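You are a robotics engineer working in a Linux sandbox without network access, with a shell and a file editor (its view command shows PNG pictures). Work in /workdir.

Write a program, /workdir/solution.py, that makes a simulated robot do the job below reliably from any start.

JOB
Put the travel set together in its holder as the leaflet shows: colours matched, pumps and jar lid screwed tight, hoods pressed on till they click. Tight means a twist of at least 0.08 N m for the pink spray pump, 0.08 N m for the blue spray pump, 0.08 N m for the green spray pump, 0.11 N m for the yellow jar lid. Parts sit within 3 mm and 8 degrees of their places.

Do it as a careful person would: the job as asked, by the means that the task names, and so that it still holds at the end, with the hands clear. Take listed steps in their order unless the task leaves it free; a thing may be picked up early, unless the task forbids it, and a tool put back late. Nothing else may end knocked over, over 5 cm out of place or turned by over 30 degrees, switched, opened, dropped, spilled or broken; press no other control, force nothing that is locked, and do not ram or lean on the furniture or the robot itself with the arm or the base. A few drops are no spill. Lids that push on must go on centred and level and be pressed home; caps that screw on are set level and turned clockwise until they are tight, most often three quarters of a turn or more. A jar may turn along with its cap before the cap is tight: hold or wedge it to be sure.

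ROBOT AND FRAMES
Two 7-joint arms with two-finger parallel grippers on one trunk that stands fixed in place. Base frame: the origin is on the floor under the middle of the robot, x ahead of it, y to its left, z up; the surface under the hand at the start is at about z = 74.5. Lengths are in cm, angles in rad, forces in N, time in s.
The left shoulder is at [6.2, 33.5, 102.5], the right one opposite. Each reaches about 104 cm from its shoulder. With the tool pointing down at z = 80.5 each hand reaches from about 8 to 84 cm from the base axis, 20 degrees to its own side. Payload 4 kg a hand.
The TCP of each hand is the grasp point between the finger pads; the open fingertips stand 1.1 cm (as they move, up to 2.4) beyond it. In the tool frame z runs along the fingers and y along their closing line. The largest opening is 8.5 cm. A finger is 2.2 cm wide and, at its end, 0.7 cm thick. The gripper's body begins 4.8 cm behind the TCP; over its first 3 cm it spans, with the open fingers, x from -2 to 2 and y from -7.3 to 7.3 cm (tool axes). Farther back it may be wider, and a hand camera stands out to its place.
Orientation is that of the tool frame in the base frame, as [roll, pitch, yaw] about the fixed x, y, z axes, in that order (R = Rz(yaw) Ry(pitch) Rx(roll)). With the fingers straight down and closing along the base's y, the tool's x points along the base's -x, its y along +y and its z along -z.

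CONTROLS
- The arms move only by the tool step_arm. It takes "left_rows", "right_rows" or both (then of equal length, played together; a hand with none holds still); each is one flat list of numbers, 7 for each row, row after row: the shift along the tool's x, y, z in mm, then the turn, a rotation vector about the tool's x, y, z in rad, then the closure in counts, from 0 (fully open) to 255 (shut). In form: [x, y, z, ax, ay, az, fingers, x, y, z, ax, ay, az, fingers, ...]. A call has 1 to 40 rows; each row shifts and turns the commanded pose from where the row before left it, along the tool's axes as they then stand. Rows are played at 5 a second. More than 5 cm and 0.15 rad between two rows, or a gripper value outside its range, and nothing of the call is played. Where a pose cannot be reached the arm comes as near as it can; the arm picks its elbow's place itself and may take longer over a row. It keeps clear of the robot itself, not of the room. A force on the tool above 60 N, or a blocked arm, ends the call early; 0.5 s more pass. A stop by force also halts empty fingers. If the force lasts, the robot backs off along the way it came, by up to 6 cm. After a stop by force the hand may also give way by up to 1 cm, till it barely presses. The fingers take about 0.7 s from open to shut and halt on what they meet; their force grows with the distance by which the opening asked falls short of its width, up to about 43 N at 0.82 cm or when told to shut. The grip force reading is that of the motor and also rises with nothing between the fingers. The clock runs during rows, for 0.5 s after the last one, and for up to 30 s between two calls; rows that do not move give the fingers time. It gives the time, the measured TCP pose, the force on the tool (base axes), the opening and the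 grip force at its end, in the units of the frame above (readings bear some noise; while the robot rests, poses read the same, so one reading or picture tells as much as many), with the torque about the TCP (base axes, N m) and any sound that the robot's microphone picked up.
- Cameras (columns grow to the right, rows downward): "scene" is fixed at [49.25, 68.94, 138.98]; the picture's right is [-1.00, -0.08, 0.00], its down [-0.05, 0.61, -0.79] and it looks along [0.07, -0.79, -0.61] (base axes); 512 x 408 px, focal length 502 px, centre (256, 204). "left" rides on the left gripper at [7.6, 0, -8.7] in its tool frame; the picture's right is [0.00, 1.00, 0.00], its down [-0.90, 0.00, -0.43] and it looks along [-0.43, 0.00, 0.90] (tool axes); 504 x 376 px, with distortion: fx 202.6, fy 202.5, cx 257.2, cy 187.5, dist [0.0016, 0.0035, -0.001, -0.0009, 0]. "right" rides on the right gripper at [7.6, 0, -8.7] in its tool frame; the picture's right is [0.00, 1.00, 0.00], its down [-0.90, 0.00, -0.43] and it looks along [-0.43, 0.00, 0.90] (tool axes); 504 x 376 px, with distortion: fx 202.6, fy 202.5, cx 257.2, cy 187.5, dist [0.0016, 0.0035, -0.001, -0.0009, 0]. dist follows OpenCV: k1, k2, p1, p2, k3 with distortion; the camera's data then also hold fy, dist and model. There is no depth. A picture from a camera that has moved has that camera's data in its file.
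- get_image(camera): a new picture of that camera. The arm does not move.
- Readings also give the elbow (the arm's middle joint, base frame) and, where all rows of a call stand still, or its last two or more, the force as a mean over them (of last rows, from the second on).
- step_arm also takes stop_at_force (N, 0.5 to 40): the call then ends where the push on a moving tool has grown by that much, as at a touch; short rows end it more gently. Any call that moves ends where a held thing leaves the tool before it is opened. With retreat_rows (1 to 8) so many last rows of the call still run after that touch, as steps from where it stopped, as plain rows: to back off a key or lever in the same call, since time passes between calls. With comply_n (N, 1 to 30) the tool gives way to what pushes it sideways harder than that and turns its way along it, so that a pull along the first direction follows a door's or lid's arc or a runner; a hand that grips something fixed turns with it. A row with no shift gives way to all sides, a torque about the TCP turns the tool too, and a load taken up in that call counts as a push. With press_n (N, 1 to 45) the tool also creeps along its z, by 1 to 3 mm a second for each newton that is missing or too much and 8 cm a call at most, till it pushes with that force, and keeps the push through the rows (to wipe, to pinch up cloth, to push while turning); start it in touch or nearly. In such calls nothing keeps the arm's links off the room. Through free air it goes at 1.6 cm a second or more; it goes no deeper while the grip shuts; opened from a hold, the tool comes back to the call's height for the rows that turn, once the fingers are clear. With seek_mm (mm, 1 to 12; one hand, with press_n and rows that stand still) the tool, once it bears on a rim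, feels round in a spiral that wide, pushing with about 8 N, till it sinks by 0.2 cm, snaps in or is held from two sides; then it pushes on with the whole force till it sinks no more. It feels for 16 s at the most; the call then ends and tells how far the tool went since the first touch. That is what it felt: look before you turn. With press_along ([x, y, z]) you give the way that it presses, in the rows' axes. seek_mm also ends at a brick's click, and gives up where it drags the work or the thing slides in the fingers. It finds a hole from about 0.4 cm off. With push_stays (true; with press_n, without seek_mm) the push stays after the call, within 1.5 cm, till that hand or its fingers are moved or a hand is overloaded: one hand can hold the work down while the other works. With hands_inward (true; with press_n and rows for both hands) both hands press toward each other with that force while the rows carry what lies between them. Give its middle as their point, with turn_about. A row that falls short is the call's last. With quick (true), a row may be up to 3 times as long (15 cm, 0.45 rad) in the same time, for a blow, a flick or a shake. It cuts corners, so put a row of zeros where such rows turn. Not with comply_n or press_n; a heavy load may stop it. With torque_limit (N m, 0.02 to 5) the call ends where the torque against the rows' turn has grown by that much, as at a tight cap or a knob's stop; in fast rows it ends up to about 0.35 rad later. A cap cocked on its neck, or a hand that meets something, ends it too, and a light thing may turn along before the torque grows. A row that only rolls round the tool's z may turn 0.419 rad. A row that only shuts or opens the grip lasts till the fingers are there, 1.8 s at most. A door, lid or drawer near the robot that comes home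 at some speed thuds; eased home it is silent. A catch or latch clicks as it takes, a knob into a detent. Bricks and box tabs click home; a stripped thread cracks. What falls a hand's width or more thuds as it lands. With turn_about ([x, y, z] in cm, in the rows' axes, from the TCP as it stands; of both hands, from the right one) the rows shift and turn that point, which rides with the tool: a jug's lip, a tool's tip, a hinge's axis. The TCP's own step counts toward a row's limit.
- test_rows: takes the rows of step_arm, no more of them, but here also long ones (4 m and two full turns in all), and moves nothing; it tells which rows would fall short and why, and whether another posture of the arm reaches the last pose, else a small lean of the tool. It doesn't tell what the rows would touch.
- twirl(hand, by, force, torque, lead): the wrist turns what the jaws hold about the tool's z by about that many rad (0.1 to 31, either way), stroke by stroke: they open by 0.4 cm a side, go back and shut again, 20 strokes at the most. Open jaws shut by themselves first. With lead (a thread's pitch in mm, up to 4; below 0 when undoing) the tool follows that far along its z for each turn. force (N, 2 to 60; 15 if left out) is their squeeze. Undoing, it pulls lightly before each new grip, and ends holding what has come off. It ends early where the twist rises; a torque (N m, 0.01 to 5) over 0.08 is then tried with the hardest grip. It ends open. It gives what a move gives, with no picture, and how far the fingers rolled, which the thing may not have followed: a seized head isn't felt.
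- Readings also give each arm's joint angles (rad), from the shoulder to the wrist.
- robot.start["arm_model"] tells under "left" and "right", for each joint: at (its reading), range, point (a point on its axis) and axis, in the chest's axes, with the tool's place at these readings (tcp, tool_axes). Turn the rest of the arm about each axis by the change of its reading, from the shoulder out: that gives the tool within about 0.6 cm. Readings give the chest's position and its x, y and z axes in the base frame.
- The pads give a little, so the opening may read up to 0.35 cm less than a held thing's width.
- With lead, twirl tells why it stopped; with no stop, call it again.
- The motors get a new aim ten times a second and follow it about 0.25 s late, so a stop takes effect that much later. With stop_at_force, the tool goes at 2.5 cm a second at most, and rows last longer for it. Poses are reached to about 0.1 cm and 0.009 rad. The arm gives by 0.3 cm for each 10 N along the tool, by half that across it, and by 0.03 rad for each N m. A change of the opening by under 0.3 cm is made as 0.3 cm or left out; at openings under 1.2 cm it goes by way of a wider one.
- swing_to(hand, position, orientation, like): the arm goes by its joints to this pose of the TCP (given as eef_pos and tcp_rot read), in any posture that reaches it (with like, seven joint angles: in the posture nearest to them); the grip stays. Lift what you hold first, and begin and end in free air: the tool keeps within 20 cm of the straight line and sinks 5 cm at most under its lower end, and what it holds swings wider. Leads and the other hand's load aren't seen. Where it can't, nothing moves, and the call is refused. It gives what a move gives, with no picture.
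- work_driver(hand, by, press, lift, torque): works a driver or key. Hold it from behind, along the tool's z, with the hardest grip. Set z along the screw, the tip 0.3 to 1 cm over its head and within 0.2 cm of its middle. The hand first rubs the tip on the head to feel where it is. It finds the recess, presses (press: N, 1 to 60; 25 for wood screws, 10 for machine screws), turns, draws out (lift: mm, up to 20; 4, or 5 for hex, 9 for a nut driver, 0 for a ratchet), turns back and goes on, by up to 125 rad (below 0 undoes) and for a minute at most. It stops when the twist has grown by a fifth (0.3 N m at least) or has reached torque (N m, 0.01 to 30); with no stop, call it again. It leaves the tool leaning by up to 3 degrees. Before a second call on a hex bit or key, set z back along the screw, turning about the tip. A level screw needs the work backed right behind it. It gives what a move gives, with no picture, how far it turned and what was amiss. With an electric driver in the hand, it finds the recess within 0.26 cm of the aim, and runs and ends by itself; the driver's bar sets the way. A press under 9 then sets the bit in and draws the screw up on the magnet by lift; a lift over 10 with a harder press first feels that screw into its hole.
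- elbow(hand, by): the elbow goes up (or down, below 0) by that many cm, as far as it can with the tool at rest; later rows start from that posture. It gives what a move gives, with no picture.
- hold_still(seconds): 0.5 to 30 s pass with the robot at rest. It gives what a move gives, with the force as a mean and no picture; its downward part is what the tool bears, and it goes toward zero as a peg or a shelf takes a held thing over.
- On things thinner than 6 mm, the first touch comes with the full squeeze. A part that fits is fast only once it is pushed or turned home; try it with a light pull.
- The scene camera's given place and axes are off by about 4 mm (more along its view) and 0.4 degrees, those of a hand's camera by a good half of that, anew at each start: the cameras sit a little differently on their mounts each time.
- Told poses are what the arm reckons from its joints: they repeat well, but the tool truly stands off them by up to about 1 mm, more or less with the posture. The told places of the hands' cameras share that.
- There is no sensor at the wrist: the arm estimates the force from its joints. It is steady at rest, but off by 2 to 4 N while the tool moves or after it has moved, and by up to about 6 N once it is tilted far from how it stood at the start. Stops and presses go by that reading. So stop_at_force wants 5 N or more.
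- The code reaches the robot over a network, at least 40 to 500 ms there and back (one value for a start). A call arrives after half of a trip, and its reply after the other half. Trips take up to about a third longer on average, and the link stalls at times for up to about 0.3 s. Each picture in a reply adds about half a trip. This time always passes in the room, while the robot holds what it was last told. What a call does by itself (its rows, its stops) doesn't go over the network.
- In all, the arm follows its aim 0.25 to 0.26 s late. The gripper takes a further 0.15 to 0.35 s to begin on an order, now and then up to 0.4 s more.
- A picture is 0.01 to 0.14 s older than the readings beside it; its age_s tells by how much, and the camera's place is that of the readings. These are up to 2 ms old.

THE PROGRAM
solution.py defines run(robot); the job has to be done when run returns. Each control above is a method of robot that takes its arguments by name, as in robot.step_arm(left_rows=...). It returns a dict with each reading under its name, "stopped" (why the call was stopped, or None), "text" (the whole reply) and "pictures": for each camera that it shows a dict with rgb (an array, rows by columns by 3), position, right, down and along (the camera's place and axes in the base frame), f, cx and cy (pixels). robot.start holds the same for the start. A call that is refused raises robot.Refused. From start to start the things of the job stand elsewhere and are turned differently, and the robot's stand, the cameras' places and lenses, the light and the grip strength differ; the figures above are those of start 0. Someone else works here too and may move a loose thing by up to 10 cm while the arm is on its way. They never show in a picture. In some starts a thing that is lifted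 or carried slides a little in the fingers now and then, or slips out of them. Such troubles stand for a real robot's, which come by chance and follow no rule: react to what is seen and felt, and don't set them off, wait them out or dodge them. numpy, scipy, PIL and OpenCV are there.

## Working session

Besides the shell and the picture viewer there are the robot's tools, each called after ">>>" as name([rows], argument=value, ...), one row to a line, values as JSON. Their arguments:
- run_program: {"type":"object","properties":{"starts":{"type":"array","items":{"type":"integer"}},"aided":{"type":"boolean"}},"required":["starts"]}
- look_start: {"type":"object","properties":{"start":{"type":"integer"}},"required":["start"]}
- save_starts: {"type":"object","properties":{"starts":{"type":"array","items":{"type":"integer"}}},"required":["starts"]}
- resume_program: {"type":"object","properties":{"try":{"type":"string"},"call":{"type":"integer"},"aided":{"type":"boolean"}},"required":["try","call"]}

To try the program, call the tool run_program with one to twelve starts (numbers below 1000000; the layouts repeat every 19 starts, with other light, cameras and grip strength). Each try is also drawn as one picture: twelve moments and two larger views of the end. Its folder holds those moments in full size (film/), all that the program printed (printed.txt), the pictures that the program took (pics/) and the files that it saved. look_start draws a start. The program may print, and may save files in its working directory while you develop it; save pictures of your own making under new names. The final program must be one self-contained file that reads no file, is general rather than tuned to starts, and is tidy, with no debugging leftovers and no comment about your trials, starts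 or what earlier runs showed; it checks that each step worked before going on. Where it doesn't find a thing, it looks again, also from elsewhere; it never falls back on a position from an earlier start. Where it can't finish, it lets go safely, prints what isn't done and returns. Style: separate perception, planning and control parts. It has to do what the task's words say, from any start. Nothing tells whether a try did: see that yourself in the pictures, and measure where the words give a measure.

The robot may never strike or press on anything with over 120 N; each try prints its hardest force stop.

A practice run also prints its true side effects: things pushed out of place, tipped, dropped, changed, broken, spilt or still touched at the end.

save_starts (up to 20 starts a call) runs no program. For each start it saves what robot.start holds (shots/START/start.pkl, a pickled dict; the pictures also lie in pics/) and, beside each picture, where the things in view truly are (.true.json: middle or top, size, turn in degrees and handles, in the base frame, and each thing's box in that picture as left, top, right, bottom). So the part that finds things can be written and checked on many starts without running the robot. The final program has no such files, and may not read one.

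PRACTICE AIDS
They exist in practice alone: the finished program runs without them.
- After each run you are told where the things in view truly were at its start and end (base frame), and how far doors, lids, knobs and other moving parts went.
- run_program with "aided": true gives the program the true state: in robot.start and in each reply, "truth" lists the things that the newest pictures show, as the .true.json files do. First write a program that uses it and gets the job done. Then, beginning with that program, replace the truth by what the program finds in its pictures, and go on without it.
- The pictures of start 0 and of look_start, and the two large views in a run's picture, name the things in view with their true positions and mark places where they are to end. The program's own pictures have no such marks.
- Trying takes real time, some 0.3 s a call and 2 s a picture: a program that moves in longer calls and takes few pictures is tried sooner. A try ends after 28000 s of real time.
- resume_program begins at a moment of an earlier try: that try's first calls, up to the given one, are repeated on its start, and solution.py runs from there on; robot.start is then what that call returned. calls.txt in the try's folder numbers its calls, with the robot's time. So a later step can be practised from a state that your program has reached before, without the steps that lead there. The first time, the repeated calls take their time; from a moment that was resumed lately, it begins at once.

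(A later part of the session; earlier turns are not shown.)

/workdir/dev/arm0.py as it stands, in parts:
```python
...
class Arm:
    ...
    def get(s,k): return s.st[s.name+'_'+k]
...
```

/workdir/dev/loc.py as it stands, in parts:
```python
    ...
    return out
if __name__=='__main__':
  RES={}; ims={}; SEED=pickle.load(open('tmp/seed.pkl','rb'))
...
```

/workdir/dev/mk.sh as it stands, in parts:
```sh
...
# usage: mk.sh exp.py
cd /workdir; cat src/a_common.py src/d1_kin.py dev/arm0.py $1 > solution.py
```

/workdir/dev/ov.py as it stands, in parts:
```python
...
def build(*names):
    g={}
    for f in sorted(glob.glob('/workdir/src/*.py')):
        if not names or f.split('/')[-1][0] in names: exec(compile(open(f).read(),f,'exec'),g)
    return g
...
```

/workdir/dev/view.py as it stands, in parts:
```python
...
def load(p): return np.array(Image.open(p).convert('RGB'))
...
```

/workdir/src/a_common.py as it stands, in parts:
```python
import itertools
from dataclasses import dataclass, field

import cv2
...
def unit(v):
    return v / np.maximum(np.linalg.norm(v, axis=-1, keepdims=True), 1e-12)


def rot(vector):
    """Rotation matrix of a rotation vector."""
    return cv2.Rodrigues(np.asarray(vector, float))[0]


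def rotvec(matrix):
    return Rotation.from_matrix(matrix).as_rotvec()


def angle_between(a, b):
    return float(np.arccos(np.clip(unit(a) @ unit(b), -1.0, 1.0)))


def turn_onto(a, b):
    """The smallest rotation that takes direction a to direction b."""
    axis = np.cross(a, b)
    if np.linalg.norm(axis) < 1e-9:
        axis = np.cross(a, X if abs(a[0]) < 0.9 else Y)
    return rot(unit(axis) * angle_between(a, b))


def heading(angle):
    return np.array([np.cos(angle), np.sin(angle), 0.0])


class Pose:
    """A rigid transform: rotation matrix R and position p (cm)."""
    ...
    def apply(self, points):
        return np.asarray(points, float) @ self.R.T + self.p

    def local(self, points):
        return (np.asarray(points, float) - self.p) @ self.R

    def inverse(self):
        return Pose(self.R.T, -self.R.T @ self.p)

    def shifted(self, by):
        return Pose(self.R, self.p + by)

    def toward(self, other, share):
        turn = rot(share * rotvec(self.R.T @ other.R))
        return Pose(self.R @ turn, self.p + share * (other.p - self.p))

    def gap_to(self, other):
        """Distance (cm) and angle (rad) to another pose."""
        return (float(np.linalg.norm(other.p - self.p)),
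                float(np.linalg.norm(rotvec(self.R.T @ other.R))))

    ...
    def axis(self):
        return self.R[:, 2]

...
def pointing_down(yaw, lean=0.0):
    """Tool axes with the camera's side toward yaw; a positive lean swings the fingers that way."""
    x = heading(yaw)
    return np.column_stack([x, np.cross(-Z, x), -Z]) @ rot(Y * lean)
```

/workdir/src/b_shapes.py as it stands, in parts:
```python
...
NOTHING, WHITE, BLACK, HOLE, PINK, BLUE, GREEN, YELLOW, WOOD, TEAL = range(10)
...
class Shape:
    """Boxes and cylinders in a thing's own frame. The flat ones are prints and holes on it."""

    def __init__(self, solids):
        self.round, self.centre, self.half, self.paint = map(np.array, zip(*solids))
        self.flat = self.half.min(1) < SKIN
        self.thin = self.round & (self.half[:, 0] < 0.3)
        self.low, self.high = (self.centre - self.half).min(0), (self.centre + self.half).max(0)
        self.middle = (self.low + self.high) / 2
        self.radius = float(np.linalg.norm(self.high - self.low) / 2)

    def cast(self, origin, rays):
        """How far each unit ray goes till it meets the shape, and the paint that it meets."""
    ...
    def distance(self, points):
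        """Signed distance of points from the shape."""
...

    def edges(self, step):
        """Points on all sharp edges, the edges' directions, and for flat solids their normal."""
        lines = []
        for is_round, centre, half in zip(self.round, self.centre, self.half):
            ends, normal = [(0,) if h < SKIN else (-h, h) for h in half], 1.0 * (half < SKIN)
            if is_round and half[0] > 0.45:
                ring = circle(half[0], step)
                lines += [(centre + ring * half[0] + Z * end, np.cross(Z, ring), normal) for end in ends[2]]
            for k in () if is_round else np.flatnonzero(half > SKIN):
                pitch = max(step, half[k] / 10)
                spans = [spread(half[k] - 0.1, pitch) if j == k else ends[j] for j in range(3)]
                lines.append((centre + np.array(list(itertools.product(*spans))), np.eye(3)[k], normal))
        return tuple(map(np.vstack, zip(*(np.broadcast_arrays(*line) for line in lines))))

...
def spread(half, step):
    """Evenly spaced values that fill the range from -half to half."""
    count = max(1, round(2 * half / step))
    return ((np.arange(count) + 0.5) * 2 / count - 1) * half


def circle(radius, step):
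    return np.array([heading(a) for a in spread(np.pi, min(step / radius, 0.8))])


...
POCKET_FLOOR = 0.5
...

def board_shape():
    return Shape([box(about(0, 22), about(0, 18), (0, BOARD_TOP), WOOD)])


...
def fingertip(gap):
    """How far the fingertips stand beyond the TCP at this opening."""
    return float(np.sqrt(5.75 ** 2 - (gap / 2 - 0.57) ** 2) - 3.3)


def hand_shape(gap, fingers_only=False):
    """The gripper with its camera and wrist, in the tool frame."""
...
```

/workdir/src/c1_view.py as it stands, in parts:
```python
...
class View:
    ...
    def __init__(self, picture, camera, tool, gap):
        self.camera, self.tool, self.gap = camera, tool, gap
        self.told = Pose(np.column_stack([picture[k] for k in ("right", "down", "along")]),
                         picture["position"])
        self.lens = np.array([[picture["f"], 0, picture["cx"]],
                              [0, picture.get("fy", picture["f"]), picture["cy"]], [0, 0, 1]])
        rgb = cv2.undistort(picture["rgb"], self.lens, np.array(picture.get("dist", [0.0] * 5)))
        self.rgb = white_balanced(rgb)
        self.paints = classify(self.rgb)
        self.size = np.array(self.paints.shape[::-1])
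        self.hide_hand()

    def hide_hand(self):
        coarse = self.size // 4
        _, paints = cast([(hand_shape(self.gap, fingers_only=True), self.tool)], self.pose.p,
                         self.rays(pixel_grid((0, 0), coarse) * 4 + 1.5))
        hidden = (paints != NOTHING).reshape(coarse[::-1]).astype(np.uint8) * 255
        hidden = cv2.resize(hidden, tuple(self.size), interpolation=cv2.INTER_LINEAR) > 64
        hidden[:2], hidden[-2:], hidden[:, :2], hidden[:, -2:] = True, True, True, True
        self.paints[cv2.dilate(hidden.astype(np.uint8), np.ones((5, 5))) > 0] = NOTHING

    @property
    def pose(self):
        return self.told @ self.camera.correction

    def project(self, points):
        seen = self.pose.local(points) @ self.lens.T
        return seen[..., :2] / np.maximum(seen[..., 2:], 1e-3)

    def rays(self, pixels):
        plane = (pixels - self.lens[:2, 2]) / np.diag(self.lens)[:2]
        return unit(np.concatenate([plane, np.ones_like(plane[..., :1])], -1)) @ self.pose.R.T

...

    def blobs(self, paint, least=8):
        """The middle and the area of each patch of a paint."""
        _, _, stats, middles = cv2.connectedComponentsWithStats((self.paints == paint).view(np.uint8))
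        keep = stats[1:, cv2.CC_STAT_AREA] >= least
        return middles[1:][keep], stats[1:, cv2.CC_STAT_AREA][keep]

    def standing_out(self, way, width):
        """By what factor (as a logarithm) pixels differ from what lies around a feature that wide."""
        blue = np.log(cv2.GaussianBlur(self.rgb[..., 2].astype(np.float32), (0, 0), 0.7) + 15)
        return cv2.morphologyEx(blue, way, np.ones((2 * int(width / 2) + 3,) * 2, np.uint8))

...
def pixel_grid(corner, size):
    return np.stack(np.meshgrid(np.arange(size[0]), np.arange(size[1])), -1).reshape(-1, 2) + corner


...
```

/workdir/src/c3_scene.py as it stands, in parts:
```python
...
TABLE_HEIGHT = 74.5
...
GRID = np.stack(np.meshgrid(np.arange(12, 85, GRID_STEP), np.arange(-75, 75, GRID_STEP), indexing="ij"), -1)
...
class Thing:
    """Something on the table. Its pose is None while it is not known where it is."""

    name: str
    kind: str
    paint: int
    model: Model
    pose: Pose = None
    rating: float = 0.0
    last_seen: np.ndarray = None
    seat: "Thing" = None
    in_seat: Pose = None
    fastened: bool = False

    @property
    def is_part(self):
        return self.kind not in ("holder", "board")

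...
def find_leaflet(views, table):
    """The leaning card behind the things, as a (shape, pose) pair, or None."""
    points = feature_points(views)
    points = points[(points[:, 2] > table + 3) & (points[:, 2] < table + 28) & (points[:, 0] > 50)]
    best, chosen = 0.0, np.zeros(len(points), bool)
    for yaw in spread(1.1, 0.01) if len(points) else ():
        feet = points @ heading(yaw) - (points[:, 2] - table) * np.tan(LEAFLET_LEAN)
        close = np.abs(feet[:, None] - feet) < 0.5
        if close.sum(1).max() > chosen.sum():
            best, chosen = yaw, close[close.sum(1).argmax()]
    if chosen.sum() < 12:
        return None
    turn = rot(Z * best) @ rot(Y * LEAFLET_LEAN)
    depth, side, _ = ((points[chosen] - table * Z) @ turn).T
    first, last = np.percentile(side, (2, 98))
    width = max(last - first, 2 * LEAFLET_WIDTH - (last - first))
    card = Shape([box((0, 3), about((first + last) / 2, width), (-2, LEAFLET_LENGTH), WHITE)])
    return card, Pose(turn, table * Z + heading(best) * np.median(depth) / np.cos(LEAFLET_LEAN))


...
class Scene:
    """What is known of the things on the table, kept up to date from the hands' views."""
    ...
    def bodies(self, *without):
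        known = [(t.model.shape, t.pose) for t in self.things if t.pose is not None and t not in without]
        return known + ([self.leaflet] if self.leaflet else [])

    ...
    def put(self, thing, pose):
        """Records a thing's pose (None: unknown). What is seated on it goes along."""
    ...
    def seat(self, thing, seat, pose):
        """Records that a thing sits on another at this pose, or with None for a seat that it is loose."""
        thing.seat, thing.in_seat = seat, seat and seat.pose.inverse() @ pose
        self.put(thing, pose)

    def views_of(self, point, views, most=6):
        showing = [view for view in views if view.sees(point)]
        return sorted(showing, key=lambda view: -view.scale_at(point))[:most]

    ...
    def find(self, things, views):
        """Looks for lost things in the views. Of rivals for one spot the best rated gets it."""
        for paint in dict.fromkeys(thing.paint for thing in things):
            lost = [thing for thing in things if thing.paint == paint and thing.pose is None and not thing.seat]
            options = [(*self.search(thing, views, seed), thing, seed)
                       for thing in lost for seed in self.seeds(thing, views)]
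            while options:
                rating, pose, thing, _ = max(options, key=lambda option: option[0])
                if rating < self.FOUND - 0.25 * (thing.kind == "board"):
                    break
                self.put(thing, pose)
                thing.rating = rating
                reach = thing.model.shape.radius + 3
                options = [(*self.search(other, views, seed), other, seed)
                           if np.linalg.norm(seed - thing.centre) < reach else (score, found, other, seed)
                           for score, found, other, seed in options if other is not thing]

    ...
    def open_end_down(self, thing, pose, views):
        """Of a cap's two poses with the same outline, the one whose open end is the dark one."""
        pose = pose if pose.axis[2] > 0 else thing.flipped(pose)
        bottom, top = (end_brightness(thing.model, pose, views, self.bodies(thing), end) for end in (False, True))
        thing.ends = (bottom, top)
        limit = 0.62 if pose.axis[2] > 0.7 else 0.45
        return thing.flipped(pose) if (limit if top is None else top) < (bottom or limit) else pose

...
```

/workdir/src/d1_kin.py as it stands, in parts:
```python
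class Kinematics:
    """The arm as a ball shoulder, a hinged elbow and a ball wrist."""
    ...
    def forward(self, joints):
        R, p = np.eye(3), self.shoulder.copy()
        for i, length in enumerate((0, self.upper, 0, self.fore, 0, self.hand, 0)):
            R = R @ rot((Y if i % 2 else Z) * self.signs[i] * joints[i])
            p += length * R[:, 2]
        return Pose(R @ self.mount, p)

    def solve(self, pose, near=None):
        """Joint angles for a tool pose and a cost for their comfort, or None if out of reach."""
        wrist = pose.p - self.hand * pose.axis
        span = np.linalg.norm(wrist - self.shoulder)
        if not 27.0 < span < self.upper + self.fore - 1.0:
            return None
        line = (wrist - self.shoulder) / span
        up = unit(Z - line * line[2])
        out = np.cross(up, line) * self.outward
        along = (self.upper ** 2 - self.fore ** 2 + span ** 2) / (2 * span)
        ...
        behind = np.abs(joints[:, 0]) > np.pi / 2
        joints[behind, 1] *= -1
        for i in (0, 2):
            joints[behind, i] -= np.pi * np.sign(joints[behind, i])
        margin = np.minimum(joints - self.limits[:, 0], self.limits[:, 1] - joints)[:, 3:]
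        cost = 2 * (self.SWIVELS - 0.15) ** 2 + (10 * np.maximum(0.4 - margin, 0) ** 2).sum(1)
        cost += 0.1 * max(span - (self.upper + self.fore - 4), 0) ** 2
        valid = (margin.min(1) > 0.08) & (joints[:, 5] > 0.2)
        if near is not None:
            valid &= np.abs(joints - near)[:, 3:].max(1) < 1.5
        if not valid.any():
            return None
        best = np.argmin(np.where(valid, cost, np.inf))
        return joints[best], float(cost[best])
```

```bash
cd /workdir && python - <<'EOF'
import re
p='src/a_common.py'; s=open(p).read()
s=s.replace("import itertools\nfrom dataclasses import dataclass, field\n","import copy\nimport functools\nimport itertools\nfrom dataclasses import dataclass\n")
s=s.replace('''    def toward(self, other, share):''','''    def rolled(self, angle):
        """Turned about its own z."""
        return Pose(self.R @ rot(Z * angle), self.p)

    def toward(self, other, share):''')
open(p,'w').write(s)

p='src/b_shapes.py'; s=open(p).read()
s=s.replace('''    def __init__(self, solids):
        self.round,''','''    def __init__(self, solids):
        self.solids = solids
        self.round,''')
s=s.replace('''    def edges(self, step):''','''    def skin(self, least_step):
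        """Points all over the outside, corners and rims included; bulky solids get them sparser."""
        points = []
        for is_round, centre, half in zip(self.round, self.centre, self.half):
            step = max(least_step, 0.5 * half.min())
            grid = np.array(list(itertools.product(*(np.linspace(-h, h, int(2 * h / step) + 2) for h in half))))
            grid = grid[(np.abs(grid) > half - 1e-9).any(1)]
            if is_round:
                grid[:, :2] = unit(grid[:, :2]) * np.abs(grid[:, :2]).max(1, keepdims=True)
            points.append(centre + grid)
        points = np.vstack(points)
        return points[self.distance(points) > -0.05]

    def edges(self, step):''')
s=s.replace('''def board_shape():''','''@dataclass(frozen=True)
class Fit:
    """How a kind of part is held and where it goes. Heights count from the origin of its base."""

    base: str
    set_at: float
    home_at: float
    width: float
    grip_zone: tuple
    pinch_heights: tuple


FITS = {"bottle": Fit("holder", POCKET_FLOOR, POCKET_FLOOR, 3.2, (0, 7.1), (5.9, 5.0, 6.6)),
        "jar": Fit("holder", POCKET_FLOOR, POCKET_FLOOR, 4.0, (0, 3.2), (2.85, 3.2, 3.55, 2.0)),
        "pump": Fit("bottle", 7.65, 7.1, 2.55, (0, 1.55), (0.8, 1.1, 1.4)),
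        "hood": Fit("pump", 1.8, 1.7, 2.35, (0, 2.58), (1.3, 1.7, 2.1)),
        "lid": Fit("jar", 3.95, 3.45, 4.17, (0, 1.3), (0.65, 0.9, 1.15, 0.2))}


def board_shape():''')
open(p,'w').write(s)

p='src/c1_view.py'; s=open(p).read()
old=s[s.index("        self.hide_hand()"):s.index("    @property\n    def pose(self):")]
s=s.replace(old,'''        self.paints[:3], self.paints[-3:], self.paints[:, :3], self.paints[:, -3:] = (NOTHING,) * 4
        self.paints = self.without(hand_shape(gap, fingers_only=True), tool).paints

    def without(self, shape, pose):
        """The view with what this body covers left out."""
        coarse = self.size // 4
        _, paints = cast([(shape, pose)], self.pose.p, self.rays(pixel_grid((0, 0), coarse) * 4 + 1.5))
        hidden = (paints != NOTHING).reshape(coarse[::-1]).astype(np.uint8) * 255
        hidden = cv2.resize(hidden, tuple(self.size), interpolation=cv2.INTER_LINEAR) > 64
        view = copy.copy(self)
        view.paints = self.paints * (cv2.dilate(hidden.astype(np.uint8), np.ones((5, 5))) == 0)
        return view

    def from_tool(self):
        """The same view in the frame of the tool that took it."""
        view = copy.copy(self)
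        view.told, view.tool = self.tool.inverse() @ self.told, Pose()
        return view

''')
old=s[s.index("    def blobs(self"):s.index("    def standing_out(")]
s=s.replace(old,'')
s=s.replace("self.camera, self.tool, self.gap = camera, tool, gap","self.camera, self.tool = camera, tool")
open(p,'w').write(s)
EOF
python - <<'EOF'
import sys; sys.path.insert(0,'/workdir/dev')
from ov import *
import pickle, json, glob
G=build('a','b','d'); globals().update(G)
st=pickle.load(open('/workdir/shots/0/start.pkl','rb'))
k=Kinematics(st['arm_model']['left'],Pose(np.array(st['chest axes']).T,st['chest position']))
print(k.upper,k.fore,k.hand,k.limits)
import time; t=time.time()
for i in range(200): k.solve(Pose(pointing_down(0.1*i),[50,10,85]))
print((time.time()-t)/200, len(hand_shape(3).skin(0.4)), len(hand_shape(3).skin(5)))
for s in range(19):
    T={}
    for f in glob.glob(f'/workdir/shots/{s}/pics/*.true.json'):
        d=json.load(open(f)); d=d if isinstance(d,list) else d.get('things',d)
        for t in d: T[t['name']]=t
    lf=T.get('travel set leaflet'); h=T['travel set holder']
    print(s,lf and (lf['centre'],lf['yaw'],lf['size'],lf['tilt']),h['centre'],h['yaw'],max(t['centre'][0] for n,t in T.items() if n.split()[-1] in('pump','hood','bottle','jar','lid')))
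print(T.keys())
EOF
```

```text
42.07586236564616 31.44439943441935 30.95001453957888 [[-3.05433  3.05433]
 [-2.19911  2.19911]
 [-3.05433  3.05433]
 [ 0.03491  2.53073]
 [-3.05433  3.05433]
 [-2.04204  2.04204]
 [-3.05433  3.05433]]
0.0002810895442962646 1742 121
0 None [54.0, -9.0, 75.8] -96.0 59.9
1 ([89.6, 7.3, 87.8], -97.0, [42.0, 19.3, 26.5], 0) [60.1, 1.2, 75.8] 42.0 67.3
2 ([83.2, -2.9, 87.8], -79.0, [42.0, 19.3, 26.5], 0) [52.4, 4.0, 75.8] -1.0 58.7
3 ([87.4, -6.3, 87.8], -97.0, [42.0, 19.3, 26.5], 0) [54.8, 2.8, 75.8] 17.0 62.7
4 None [34.0, -3.2, 75.8] -91.0 55.6
5 None [39.8, -2.7, 75.8] -108.0 60.4
6 ([89.7, 6.4, 87.8], -73.0, [42.0, 19.3, 26.5], 0) [52.4, 2.4, 75.8] 89.0 65.0
7 ([77.9, -15.8, 87.8], -69.0, [42.0, 19.3, 26.5], 0) [48.5, -8.8, 75.8] -138.0 50.0
8 None [56.7, -1.9, 75.8] -171.0 63.4
9 None [50.0, -3.5, 75.8] 65.0 65.1
10 None [58.5, 2.5, 75.8] -4.0 64.1
11 ([75.2, -3.8, 87.8], -99.0, [42.0, 19.3, 26.5], 0) [46.3, -13.7, 75.8] -15.0 48.7
12 ([76.6, -14.7, 87.8], -107.0, [42.0, 19.3, 26.5], 0) [33.2, -7.8, 75.8] -113.0 50.5
13 ([75.9, -11.3, 87.8], -77.0, [42.0, 19.3, 26.5], 0) [44.3, -2.7, 75.8] 36.0 53.1
14 None [58.8, -3.2, 75.8] 157.0 61.2
15 None [58.5, 6.9, 75.8] -168.0 68.1
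16 ([77.3, 0.1, 87.8], -81.0, [42.0, 19.3, 26.5], 0) [34.0, 0.4, 75.8] -93.0 50.8
17 ([76.0, -1.1, 87.8], -105.0, [42.0, 19.3, 26.5], 0) [37.5, 12.5, 75.8] 169.0 48.5
18 None [58.3, -12.5, 75.8] 68.0 69.8
dict_keys(['travel set holder', 'pink travel bottle', 'blue travel bottle', 'green travel bottle', 'yellow travel jar', 'pink spray pump', 'pink pump hood', 'blue spray pump', 'blue pump hood', 'green spray pump', 'green pump hood', 'yellow jar lid', 'bottle board', 'pump rack'])
```

```bash
cd /workdir && python - <<'EOF'
p='src/d1_kin.py'; s=open(p).read()
s='''# ======================================================================== planning: reach

'''+s
s=s.replace('''    def solve(self, pose, near=None):''','''    def drawn_in(self, pose, least, most):
        """The pose moved level till the wrist is between these distances from the shoulder."""
        reach = pose.p - self.hand * pose.axis - self.shoulder
        span = np.clip(np.linalg.norm(reach), least, most)
        level = reach * (1, 1, 0)
        return pose.shifted(unit(level) * np.sqrt(max(span ** 2 - reach[2] ** 2, 0)) - level)

    def span(self, pose):
        return float(np.linalg.norm(pose.p - self.hand * pose.axis - self.shoulder))

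    def roll_between(self, start, end):
        """How far the tool rolls about its own z while the joints go straight from start to end."""
        turns = [self.forward(joints).R for joints in np.linspace(start, end, 20)]
        return sum(rotvec(a.T @ b)[2] for a, b in zip(turns, turns[1:]))

    def solve(self, pose):''')
s=s.replace('''        if near is not None:
            valid &= np.abs(joints - near)[:, 3:].max(1) < 1.5
''','')
s=s.replace('''        """Joint angles for a tool pose and a cost for their comfort, or None if out of reach."""''','''        """Joint angles for a tool pose and a cost for their comfort; None and inf if out of reach."""''')
s=s.replace('''            return None
        line''','''            return None, np.inf
        line''').replace('''        if not valid.any():
            return None
''','''        if not valid.any():
            return None, np.inf
''')
open(p,'w').write(s)
EOF
cat > src/d2_space.py <<'EOF'
# ======================================================================== planning: free space

CRUISE = 13.5
CAMERA_MOUNT = np.array([7.6, 0.0, -8.7])
HAND_OUTLINE = np.vstack([hand_shape(gap).skin(5.0) for gap in (0.0, 8.5)])


@functools.lru_cache(maxsize=None)
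def hand_points(*gaps):
    """Points all over the hand at each of these openings, in the tool frame."""
    return np.unique(np.vstack([hand_shape(gap).skin(0.4) for gap in gaps]).round(2), axis=0)


class Terrain:
    """The heights of all that stands on the table, widened by several margins.

    A hand that is above them can come straight down to its pose and go straight up again.
    """

    STEP, CORNER, SIZE = 0.15, np.array([10.0, -75.0]), np.array([640, 1000])
    MARGINS = np.array([0.15, 0.3, 0.5, 0.8, 1.3])
    PENALTIES = np.array([np.inf, 5.0, 2.0, 0.8, 0.3])

    def __init__(self, scene, *without):
        firm = self.heights(scene.table, scene.bodies(*without))
        soft = np.maximum(firm, self.heights(scene.table, [scene.towel] if scene.towel else []))
        self.levels = np.dstack([self.widened(soft if i else firm, margin) for i, margin in enumerate(self.MARGINS)])

    def cells(self, points):
        return np.clip(np.rint((points[..., :2] - self.CORNER) / self.STEP), 0, self.SIZE - 1).astype(int)

    def heights(self, table, bodies):
        heights = np.full(self.SIZE, table, np.float32)
        for shape, pose in bodies:
            for piece in (Shape([solid]) for solid, flat in zip(shape.solids, shape.flat) if not flat):
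                corners = self.cells(pose.apply(list(itertools.product(*zip(piece.low, piece.high)))))
                cells = pixel_grid(corners.min(0), np.ptp(corners, axis=0) + 1)
                spots = np.column_stack([self.CORNER + cells * self.STEP, np.full(len(cells), table)])
                eye = spots.mean(0) + 1e4 * Z
                rays = unit(spots - eye)
                tops = eye[2] + piece.cast(pose.local(eye), rays @ pose.R)[0] * rays[:, 2]
                heights[tuple(cells.T)] = np.maximum(heights[tuple(cells.T)], tops)
        return heights

    def widened(self, heights, margin):
        span = np.arange(-int(margin / self.STEP + 0.3), int(margin / self.STEP + 0.3) + 1) * self.STEP
        return cv2.dilate(heights, (np.hypot(span, span[:, None]) < margin + 0.07).astype(np.uint8))

    def penalty(self, tool, points):
        """A cost for how near the hand comes to things; only the fingertips may come close from above."""
        spots = tool.apply(points)
        room = 0.05 + np.clip((1 - points[:, 2:]) / 4, 0, 1) * self.MARGINS
        return self.PENALTIES[(spots[:, 2:] - room < self.levels[tuple(self.cells(spots).T)]).any(0)].sum()

    def relief(self, point, radius):
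        """The lowest and the highest height around a point."""
        low, high = self.cells(point - radius), self.cells(point + radius) + 1
        patch = self.levels[low[0]:high[0], low[1]:high[1], 1]
        return patch.min(), patch.max()


def cruising(scene, tool, outline=HAND_OUTLINE):
    """The pose raised till the outline is above all things and clear of the leaflet."""
    spots = tool.apply(outline)
    rise = max(scene.table + CRUISE - spots[:, 2].min(), 0.0)
    while scene.leaflet and scene.leaflet[0].distance(scene.leaflet[1].local(spots + Z * rise)).min() < 2.0:
        rise += 1.0
    return tool.shifted(Z * rise)


def routes(scene, kinematics, joints, start, goal, outline):
    """Paths between two cruising poses, rolling the tool either way round; the likelier one first."""
    swing = rotvec(turn_onto(start.axis, goal.axis))
    roll, final = rotvec((rot(swing) @ start.R).T @ goal.R)[2], kinematics.solve(goal)[0]
    expected = roll if final is None else kinematics.roll_between(joints, final)
    spans = [kinematics.span(start), kinematics.span(goal)]
    for total in sorted(roll + 2 * np.pi * np.arange(-1, 2), key=lambda total: abs(total - expected))[:2]:
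        line = (Pose(rot(swing * share) @ start.R, start.p + share * (goal.p - start.p)).rolled(total * share)
                for share in np.linspace(0, 1, 50)[1:-1])
        yield [start] + [cruising(scene, kinematics.drawn_in(cruising(scene, pose, outline), min(spans + [35]),
                                                             max(spans + [68])), outline) for pose in line] + [goal]


def paced(path, stride, swing):
    """A path in even steps of no more than a stride (cm) and a swing (rad), without its start."""
    lengths = [max(np.divide(a.gap_to(b), (stride, swing)).max(), 1e-6) for a, b in zip(path, path[1:])]
    marks = np.concatenate([[0], np.cumsum(lengths)])
    places = np.interp(np.linspace(0, marks[-1], int(marks[-1]) + 2)[1:-1], marks, np.arange(len(marks)))
    return [path[int(place)].toward(path[int(place) + 1], place % 1) for place in places] + [path[-1]]


def survey_poses(side, offset):
    """Tool poses from which one hand (side 1: left, -1: right) sees its half of the table."""
    stations = [(180, -25, 42, 32), (180, 0, 40, 42), (200, 0, 43, 16), (200, -25, 46, 4),
                (270, 0, 54, 4), (0, 0, 58, 32), (70, 0, 46, 50)]
    return [Pose(pointing_down(side * np.radians(yaw), np.radians(lean)),
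                 np.array([x, side * y, TABLE_HEIGHT + 27]) + offset) for yaw, lean, x, y in stations]


def viewpoints(scene, hand, thing, point, count, distance):
    """Tool poses that show a point, where a thing is or belongs, from well spread directions."""
    others, options = scene.bodies(thing), []
    targets = point + 0.8 * np.vstack([circle(1.0, 1.0), Z])
    for yaw, (nearer, lean) in itertools.product(spread(np.pi, 0.26), ((0, 0), (4, 0), (8, 0), (-5, 0.25), (6, -0.25))):
        tool = cruising(scene, Pose(pointing_down(yaw, lean), point + (distance - nearer) * heading(yaw)))
        joints, cost = hand.kinematics.solve(tool)
        if joints is not None:
            rays = targets - tool.apply(CAMERA_MOUNT)
            depths = cast(others, tool.apply(CAMERA_MOUNT), unit(rays))[0]
            hidden = np.mean(depths < np.linalg.norm(rays, axis=1) - 1.0)
            cost += 4 * hidden + 0.1 * abs(nearer) + 2 * abs(lean) + 0.1 * abs(joints[6] - hand.joints[6])
            options.append((cost + 0.3 * scene.random.random(), yaw, joints[6], tool))
    chosen = []
    while options and len(chosen) < count:
        chosen.append(min(options, key=lambda option: option[0] + sum(
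            2.5 * max(2 * np.pi / (count + 0.5) - angle_between(heading(option[1]), heading(other[1])), 0)
            for other in chosen)))
        options = [option for option in options if option[1] != chosen[-1][1]]
    chosen.sort(key=lambda option: option[2])
    if chosen and abs(chosen[0][2] - hand.joints[6]) > abs(chosen[-1][2] - hand.joints[6]):
        chosen.reverse()
    return [option[3] for option in chosen]
EOF
cat > src/d3_grasp.py <<'EOF'
# ======================================================================== planning: grasps

MOST_TILT = np.radians(62)
RELEASE_MARGIN = 0.9


@dataclass(frozen=True, eq=False)
class Grip:
    """A way to hold a part: the part's pose in the tool frame, and a cost for how poor a hold that is."""

    held: Pose
    cost: float


@dataclass
class Transfer:
    """A planned move of a part. Without a resting pose it goes to its place in the set."""

    hand: "Hand"
    tool: Pose
    opening: float
    rest: Pose
    cost: float


def grips(fit):
    """The ways to hold a kind of part across its axis, best first."""
    line, found = np.outer(np.linspace(*fit.grip_zone, 30), Z), []
    for lean, height, depth in itertools.product(np.radians(np.arange(-165, 181, 15)), fit.pinch_heights,
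                                                 (0.25, 0.5, 0.9)):
        axes = pointing_down(0, lean)
        held = Pose(axes, Z * height + axes[:, 2] * (depth - fingertip(fit.width))).inverse()
        across, _, along = held.apply(line).T
        cover = np.clip(np.minimum(fingertip(fit.width) - along, 1.1 - np.abs(across)) / 0.5, 0, 1)
        contact = cover.mean() * np.ptp(fit.grip_zone)
        if contact > 0.35:
            found.append(Grip(held, 2.5 / contact + 0.4 * abs(lean)))
    return sorted(found, key=lambda grip: grip.cost)


def rolled_variants(part, pose):
    """The poses in which a part looks the same as in this one; of a round part, one has its y level."""
    if part.is_square:
        return [pose.rolled(angle) for angle in np.arange(4) * np.pi / 2]
    level = np.arctan2(pose.R[2, 1], pose.R[2, 0])
    return [pose.rolled(level + angle) for angle in np.arange(24) * np.pi / 12]


def centred(part, held):
    """A part's pose in the tool frame once the fingers have shut on it and set it straight between them."""
    across = held.R[1]
    square = np.sign(across) * (np.abs(across) == np.abs(across[:2]).max()) * (1, 1, 0)
    turn = held.R @ turn_onto(square if part.is_square else unit(across * (1, 1, 0)), across)
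    pinch = Z * FITS[part.kind].pinch_heights[0]
    return Pose(turn, held.apply(pinch) * (1, 0, 1) - turn @ pinch)


class Planner:
    """Plans how the hands take, set down, turn and press one part, with all else as it now stands.

    Costs get some random spread, so that another try after a setback goes another way.
    """

    def __init__(self, scene, hands, part, spread):
        self.scene, self.hands, self.part, self.fit = scene, hands, part, FITS[part.kind]
        self.terrain, self.spread, self.known = Terrain(scene, part), spread, {}

    def rate(self, hand, tool, points):
        """The cost of a tool pose that is reached straight from above."""
        tilt = angle_between(tool.axis, -Z)
        cost = np.inf if tilt > MOST_TILT else self.terrain.penalty(tool, points)
        if cost < np.inf:
            cost += hand.kinematics.solve(tool)[1] + 0.5 * hand.kinematics.solve(tool.shifted(Z * 11))[1]
        return cost + tilt ** 4 + self.spread * self.scene.random.random()

    def best_pose(self, hand, held, pose, margins, allowance):
        """The best (cost, pose, opening) among the look-alikes of a part's pose for a hand that holds it so."""
        options, in_part = [(np.inf, None, None)], held.inverse()
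        for variant in rolled_variants(self.part, pose):
            tool = variant @ in_part
            slant = abs(tool.R[2, 1])
            for margin in margins if tool.axis[2] < -np.cos(MOST_TILT) else ():
                room, opening = margin / 2 - 2 * slant, self.fit.width + margin
                if room > 0.2:
                    cost = self.rate(hand, tool.shifted(-Z * allowance), hand_points(self.fit.width, opening))
                    options.append((cost + 0.5 / room + 3 * slant, variant, opening))
        return min(options, key=lambda option: option[0])

    def taking(self, hand, held, pose):
        return self.best_pose(hand, held, pose, (0.7, 1.2, 1.9), 0.0)

    def seating(self, hand, held, pose):
        return self.best_pose(hand, held, pose, (RELEASE_MARGIN,), 0.3)

    def remembered(self, method, hand, grip, pose):
        key = (method.__name__, hand, grip, pose)
        if key not in self.known:
            self.known[key] = method(hand, grip.held, pose)
        return self.known[key]

    def transfer(self, start, end, ending):
        """The best way to take the part at one pose and leave it at another, or None."""
        best = Transfer(None, None, None, None, np.inf)
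        for grip, hand in itertools.product(self.grips, self.hands):
            if grip.cost + 1.5 > best.cost:
                break
            stages = [(self.taking, start), (ending, end)]
            stages.sort(key=lambda stage: (stage[0].__name__, hand, grip, stage[1]) not in self.known)
            cost = grip.cost
            for method, pose in stages:
                cost += self.remembered(method, hand, grip, pose)[0] if cost < best.cost else 0
            if cost < best.cost:
                _, variant, opening = self.remembered(self.taking, hand, grip, start)
                best = Transfer(hand, variant @ grip.held.inverse(), opening, None, cost)
        return best if best.hand else None

    @functools.cached_property
    def grips(self):
        return grips(self.fit)

    def plan(self):
        """A transfer straight to the part's place or else to a free spot from which there is one."""
        start, goal = self.part.pose, self.scene.goal(self.part)
        direct = self.transfer(start, goal, self.seating)
        if direct and direct.cost < 16:
            return direct
        for rest in self.resting_poses():
            first = self.transfer(start, rest, self.taking)
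            second = first and self.transfer(rest, goal, self.seating)
            if second and (not direct or max(first.cost, second.cost) < direct.cost - 3):
                first.rest = rest
                return first
        return direct

    def free_spots(self, count):
        """Level, empty places among the things on the table, those handiest for both arms first."""
        known = np.array([t.last_seen[:2] for t in self.scene.things if t.last_seen is not None], np.float32)
        area, spots = cv2.convexHull(known), []
        for spot in GRID[::4, ::4].reshape(-1, 2):
            inside = cv2.pointPolygonTest(area, tuple(spot), True)
            if inside > -1:
                low, high = self.terrain.relief(spot, 1.0 + self.part.model.shape.radius)
                crowding = self.terrain.relief(spot, 9.0)[1] - low
                cost = 0.1 * np.linalg.norm(spot - (48, 0)) + 0.3 * crowding - 0.3 * min(inside, 5)
                if high - low < 0.1 and low < self.scene.table + BOARD_TOP + 0.1:
                    spots.append((cost + self.spread * self.scene.random.random(), np.append(spot, low)))
        chosen = []
        for _, spot in sorted(spots, key=lambda entry: entry[0]):
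            if len(chosen) < count and all(np.linalg.norm(spot - other) > 8 for other in chosen):
                chosen.append(spot)
        return chosen

    def resting_poses(self):
        """Poses in which the part stands or lies at a free spot."""
        shape = self.part.model.shape
        tips = {"pump": [np.pi / 2], "lid": [0.0, 1.4]}.get(self.part.kind, [0.0, np.pi / 2])
        for tip, spot in itertools.product(tips, self.free_spots(3)):
            for yaw in (np.pi, -2.4, 2.4, -1.6, 1.6, -0.8, 0.8, 0.0)[:8 if tip else 2]:
                turn = rot(Z * yaw) @ rot(Y * tip)
                lowest = (shape.skin(0.4) @ turn[2]).min()
                yield Pose(turn, spot - (turn @ shape.middle) * (1, 1, 0) - Z * lowest)

    def upright_tools(self, tip_height, gap, points):
        """For each hand, the (cost, pose, wrist angle) of the tool above the seated part at yaws all round."""
        place = self.part.pose.p * (1, 1, 0) + Z * (tip_height + fingertip(gap))
        tools = [Pose(pointing_down(yaw), place) for yaw in -spread(np.pi, np.radians(5))]
        return {hand: [(self.rate(hand, tool, points), tool, hand.kinematics.solve(tool)[0]) for tool in tools]
                for hand in self.hands}

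    def stroke(self):
        """The hand, the first pose and the angle of the best clockwise stroke on the seated cap, or None."""
        width, options = self.fit.width, []
        height = self.part.seat.pose.p[2] + self.fit.home_at + 0.6
        for hand, ring in self.upright_tools(height, width, hand_points(width, width + RELEASE_MARGIN)).items():
            for first in range(len(ring)):
                worst, joints = ring[first][0], ring[first][2]
                for steps in range(1, 31):
                    cost, _, following = ring[(first + steps) % len(ring)]
                    if max(worst, cost) == np.inf or abs(following[6] - joints[6]) > 0.6:
                        break
                    worst, joints = max(worst, cost), following
                    options.append((worst + 30 / steps, hand, ring[first][1], steps * np.radians(5)))
        return min(options, key=lambda option: option[0])[1:] if options else None

    def pressing(self):
        """The hand and the pose in which shut fingertips rest on top of the seated part, or None."""
        top = self.part.pose.p[2] + self.part.model.shape.high[2]
        options = [(cost + 0.1 * abs(joints[6] - hand.joints[6]), hand, tool)
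                   for hand, ring in self.upright_tools(top, 0.0, hand_points(0.0)).items()
                   for cost, tool, joints in ring if cost < np.inf]
        return min(options, key=lambda option: option[0])[1:] if options else None
EOF
python - <<'EOF'
p='/workdir/src/c3_scene.py'; s=open(p).read()
s=s.replace("    rating: float = 0.0\n","").replace("                thing.rating = rating\n","").replace("            thing.rating = rating\n","").replace("        thing.ends = (bottom, top)\n","")
s=s.replace('''    def views_of(self, point''','''    def base_of(self, part):
        kind = FITS[part.kind].base
        return self.holder if kind == "holder" else self.part(kind, part.paint)

    def goal(self, part):
        """The pose in which a part comes to rest when it is set on its base."""
        base, fit = self.base_of(part), FITS[part.kind]
        foot = base.pose.apply(X * POCKETS[part.paint]) if base is self.holder else base.pose.p
        return Pose(self.holder.pose.R, foot + Z * fit.set_at)

    def views_of(self, point''')
open(p,'w').write(s)
EOF
cat > dev/pl.py <<'EOF'
import sys,time,pickle; sys.path.insert(0,'dev')
from ov import *
G=build('a','b','c','d'); globals().update(G)
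np.set_printoptions(suppress=True,linewidth=200,precision=1)
class H:
    def __init__(s,st,side):
        s.side=side; s.kinematics=Kinematics(st['arm_model'][side],Pose(np.array(st['chest axes']).T,st['chest position'])); s.joints=np.array(st[side+'_joint angles'])
def load(s):
    P,(lf,tw)=pickle.load(open(f'tmp/scene{s}.pkl','rb')); S=Scene()
    for t,p in zip(S.things,P): S.put(t,Pose(*p))
    S.leaflet,S.towel=[x and (Shape(list(x[0])),Pose(x[1],x[2])) for x in(lf,tw)]
    st=pickle.load(open(f'shots/{s}/start.pkl','rb'))
    return S,[H(st,'left'),H(st,'right')]
def desc(t): return f'tilt {np.degrees(angle_between(t.axis,-Z)):.0f} yaw {np.degrees(t.yaw):.0f}'
if __name__=='__main__':
  for s in map(int,sys.argv[1:]):
    S,hands=load(s); print('==',s)
    for part in [t for t in S.things if t.is_part]:
        t0=time.time(); pl=Planner(S,hands,part,0.0); t1=time.time(); tr=pl.plan(); t2=time.time()
        o=f'{part.name:13s} ptilt {np.degrees(angle_between(part.pose.axis,Z)):3.0f} {t1-t0:.1f} {t2-t1:.1f} '
        goal=S.goal(part)
        if tr is None: o+='NO PLAN'
        else:
            held=centred(part,tr.tool.inverse()@part.pose); c,v,_=pl.seating(tr.hand,held,goal)
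            tip=held.inverse().apply(Z*fingertip(pl.fit.width))
            o+=f'{tr.hand.side} cost {tr.cost:.1f} open +{tr.opening-pl.fit.width:.1f} tip {np.hypot(*tip[:2]):.1f},{tip[2]:.2f} {desc(tr.tool)} '+(f'RELAY {tr.rest.p} {tr.rest.axis}' if tr.rest else f'-> {c:.1f} {desc(v@held.inverse())}')
        S.seat(part,S.base_of(part),goal)
        if part.kind in('pump','lid'):
            k=Planner(S,hands,part,0).stroke(); o+=' | '+(f'{k[0].side} {np.degrees(k[1].yaw):.0f} by {np.degrees(k[2]):.0f}' if k else 'NO STROKE')
        if part.kind=='hood':
            k=Planner(S,hands,part,0).pressing(); o+=' | '+(k[0].side if k else 'NO PRESS')
        S.seat(part,S.base_of(part),goal.shifted(Z*(pl.fit.home_at-pl.fit.set_at)))
        print(o)
EOF
python dev/pl.py 3 18
```

```text
== 3
pink bottle   ptilt   0 0.1 0.1 left cost 2.6 open +1.9 tip 0.2,4.13 tilt 15 yaw 33 -> 1.1 tilt 15 yaw -163
blue bottle   ptilt   0 0.1 0.1 left cost 2.5 open +1.9 tip 0.0,4.10 tilt 0 yaw 25 -> 1.1 tilt 0 yaw -163
green bottle  ptilt   0 0.1 0.1 left cost 2.5 open +1.9 tip 0.0,4.10 tilt 0 yaw -87 -> 1.1 tilt 0 yaw -163
yellow jar    ptilt  12 0.1 0.9 left cost 8.2 open +1.9 tip 0.0,2.60 tilt 12 yaw 79 -> 1.1 tilt 0 yaw -163
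pink pump     ptilt  90 0.1 1.6 right cost 3.4 open +1.9 tip 0.5,0.80 tilt 0 yaw -94 RELAY [54.8 -9.  75.8] [-1.  0.  0.] | left 12 by 30
blue pump     ptilt  90 0.1 1.7 right cost 3.6 open +1.9 tip 0.9,0.57 tilt 15 yaw 157 RELAY [56.8 -9.  75.8] [-1.  0.  0.] | left 107 by 35
green pump    ptilt  90 0.1 1.8 right cost 4.7 open +1.9 tip 0.5,0.93 tilt 15 yaw -74 RELAY [56.8 -9.  75.8] [-1.  0.  0.] | left 112 by 150
pink hood     ptilt  27 0.1 3.2 right cost 5.1 open +1.9 tip 0.5,1.32 tilt 3 yaw 1 -> 2.3 tilt 30 yaw -86 | right
blue hood     ptilt  90 0.1 1.1 left cost 7.0 open +1.9 tip 0.4,1.85 tilt 30 yaw -6 -> 3.4 tilt 60 yaw 83 | left
green hood    ptilt   0 0.1 3.7 right cost 5.1 open +1.9 tip 0.1,1.06 tilt 15 yaw -79 -> 2.2 tilt 15 yaw -95 | right
yellow lid    ptilt  22 0.1 2.6 left cost 8.9 open +1.9 tip 0.0,0.40 tilt 22 yaw -36 -> 4.2 tilt 0 yaw 56 | left 68 by 105
== 18
pink bottle   ptilt   0 0.0 0.1 right cost 2.6 open +1.9 tip 0.2,4.13 tilt 15 yaw -100 -> 1.1 tilt 15 yaw 68
blue bottle   ptilt  90 0.1 0.3 left cost 3.9 open +1.9 tip 0.6,4.36 tilt 45 yaw -76 -> 1.5 tilt 45 yaw 68
green bottle  ptilt   0 0.0 0.1 right cost 2.5 open +1.9 tip 0.0,4.10 tilt 0 yaw 56 -> 1.1 tilt 0 yaw -112
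yellow jar    ptilt   0 0.0 0.8 left cost 8.0 open +1.9 tip 0.0,2.60 tilt 0 yaw -27 -> 1.1 tilt 0 yaw -112
pink pump     ptilt  73 0.1 0.9 right cost 9.8 open +0.7 tip 0.8,0.95 tilt 13 yaw -9 -> 5.4 tilt 60 yaw 87 | right 107 by 35
blue pump     ptilt  90 0.0 0.8 right cost 11.5 open +1.9 tip 0.4,1.15 tilt 30 yaw 179 -> 5.5 tilt 60 yaw -33 | right 32 by 45
green pump    ptilt  90 0.0 1.0 left cost 8.9 open +1.9 tip 0.4,0.75 tilt 45 yaw -57 -> 4.6 tilt 45 yaw 95 | right 178 by 150
pink hood     ptilt  90 0.0 1.9 right cost 3.8 open +1.2 tip 0.5,1.17 tilt 15 yaw -90 RELAY [53.3  7.  76.4] [-1.  0.  0.] | right
blue hood     ptilt   0 0.0 3.9 right cost 4.4 open +1.9 tip 0.0,0.80 tilt 0 yaw -71 -> 2.2 tilt 0 yaw -95 | right
green hood    ptilt   0 0.1 4.1 right cost 4.4 open +1.9 tip 0.0,0.80 tilt 0 yaw -123 -> 2.2 tilt 0 yaw 15 | right
yellow lid    ptilt  19 0.1 3.3 left cost 8.6 open +1.9 tip 0.1,0.42 tilt 4 yaw 1 -> 4.2 tilt 15 yaw 116 | right 123 by 110
```

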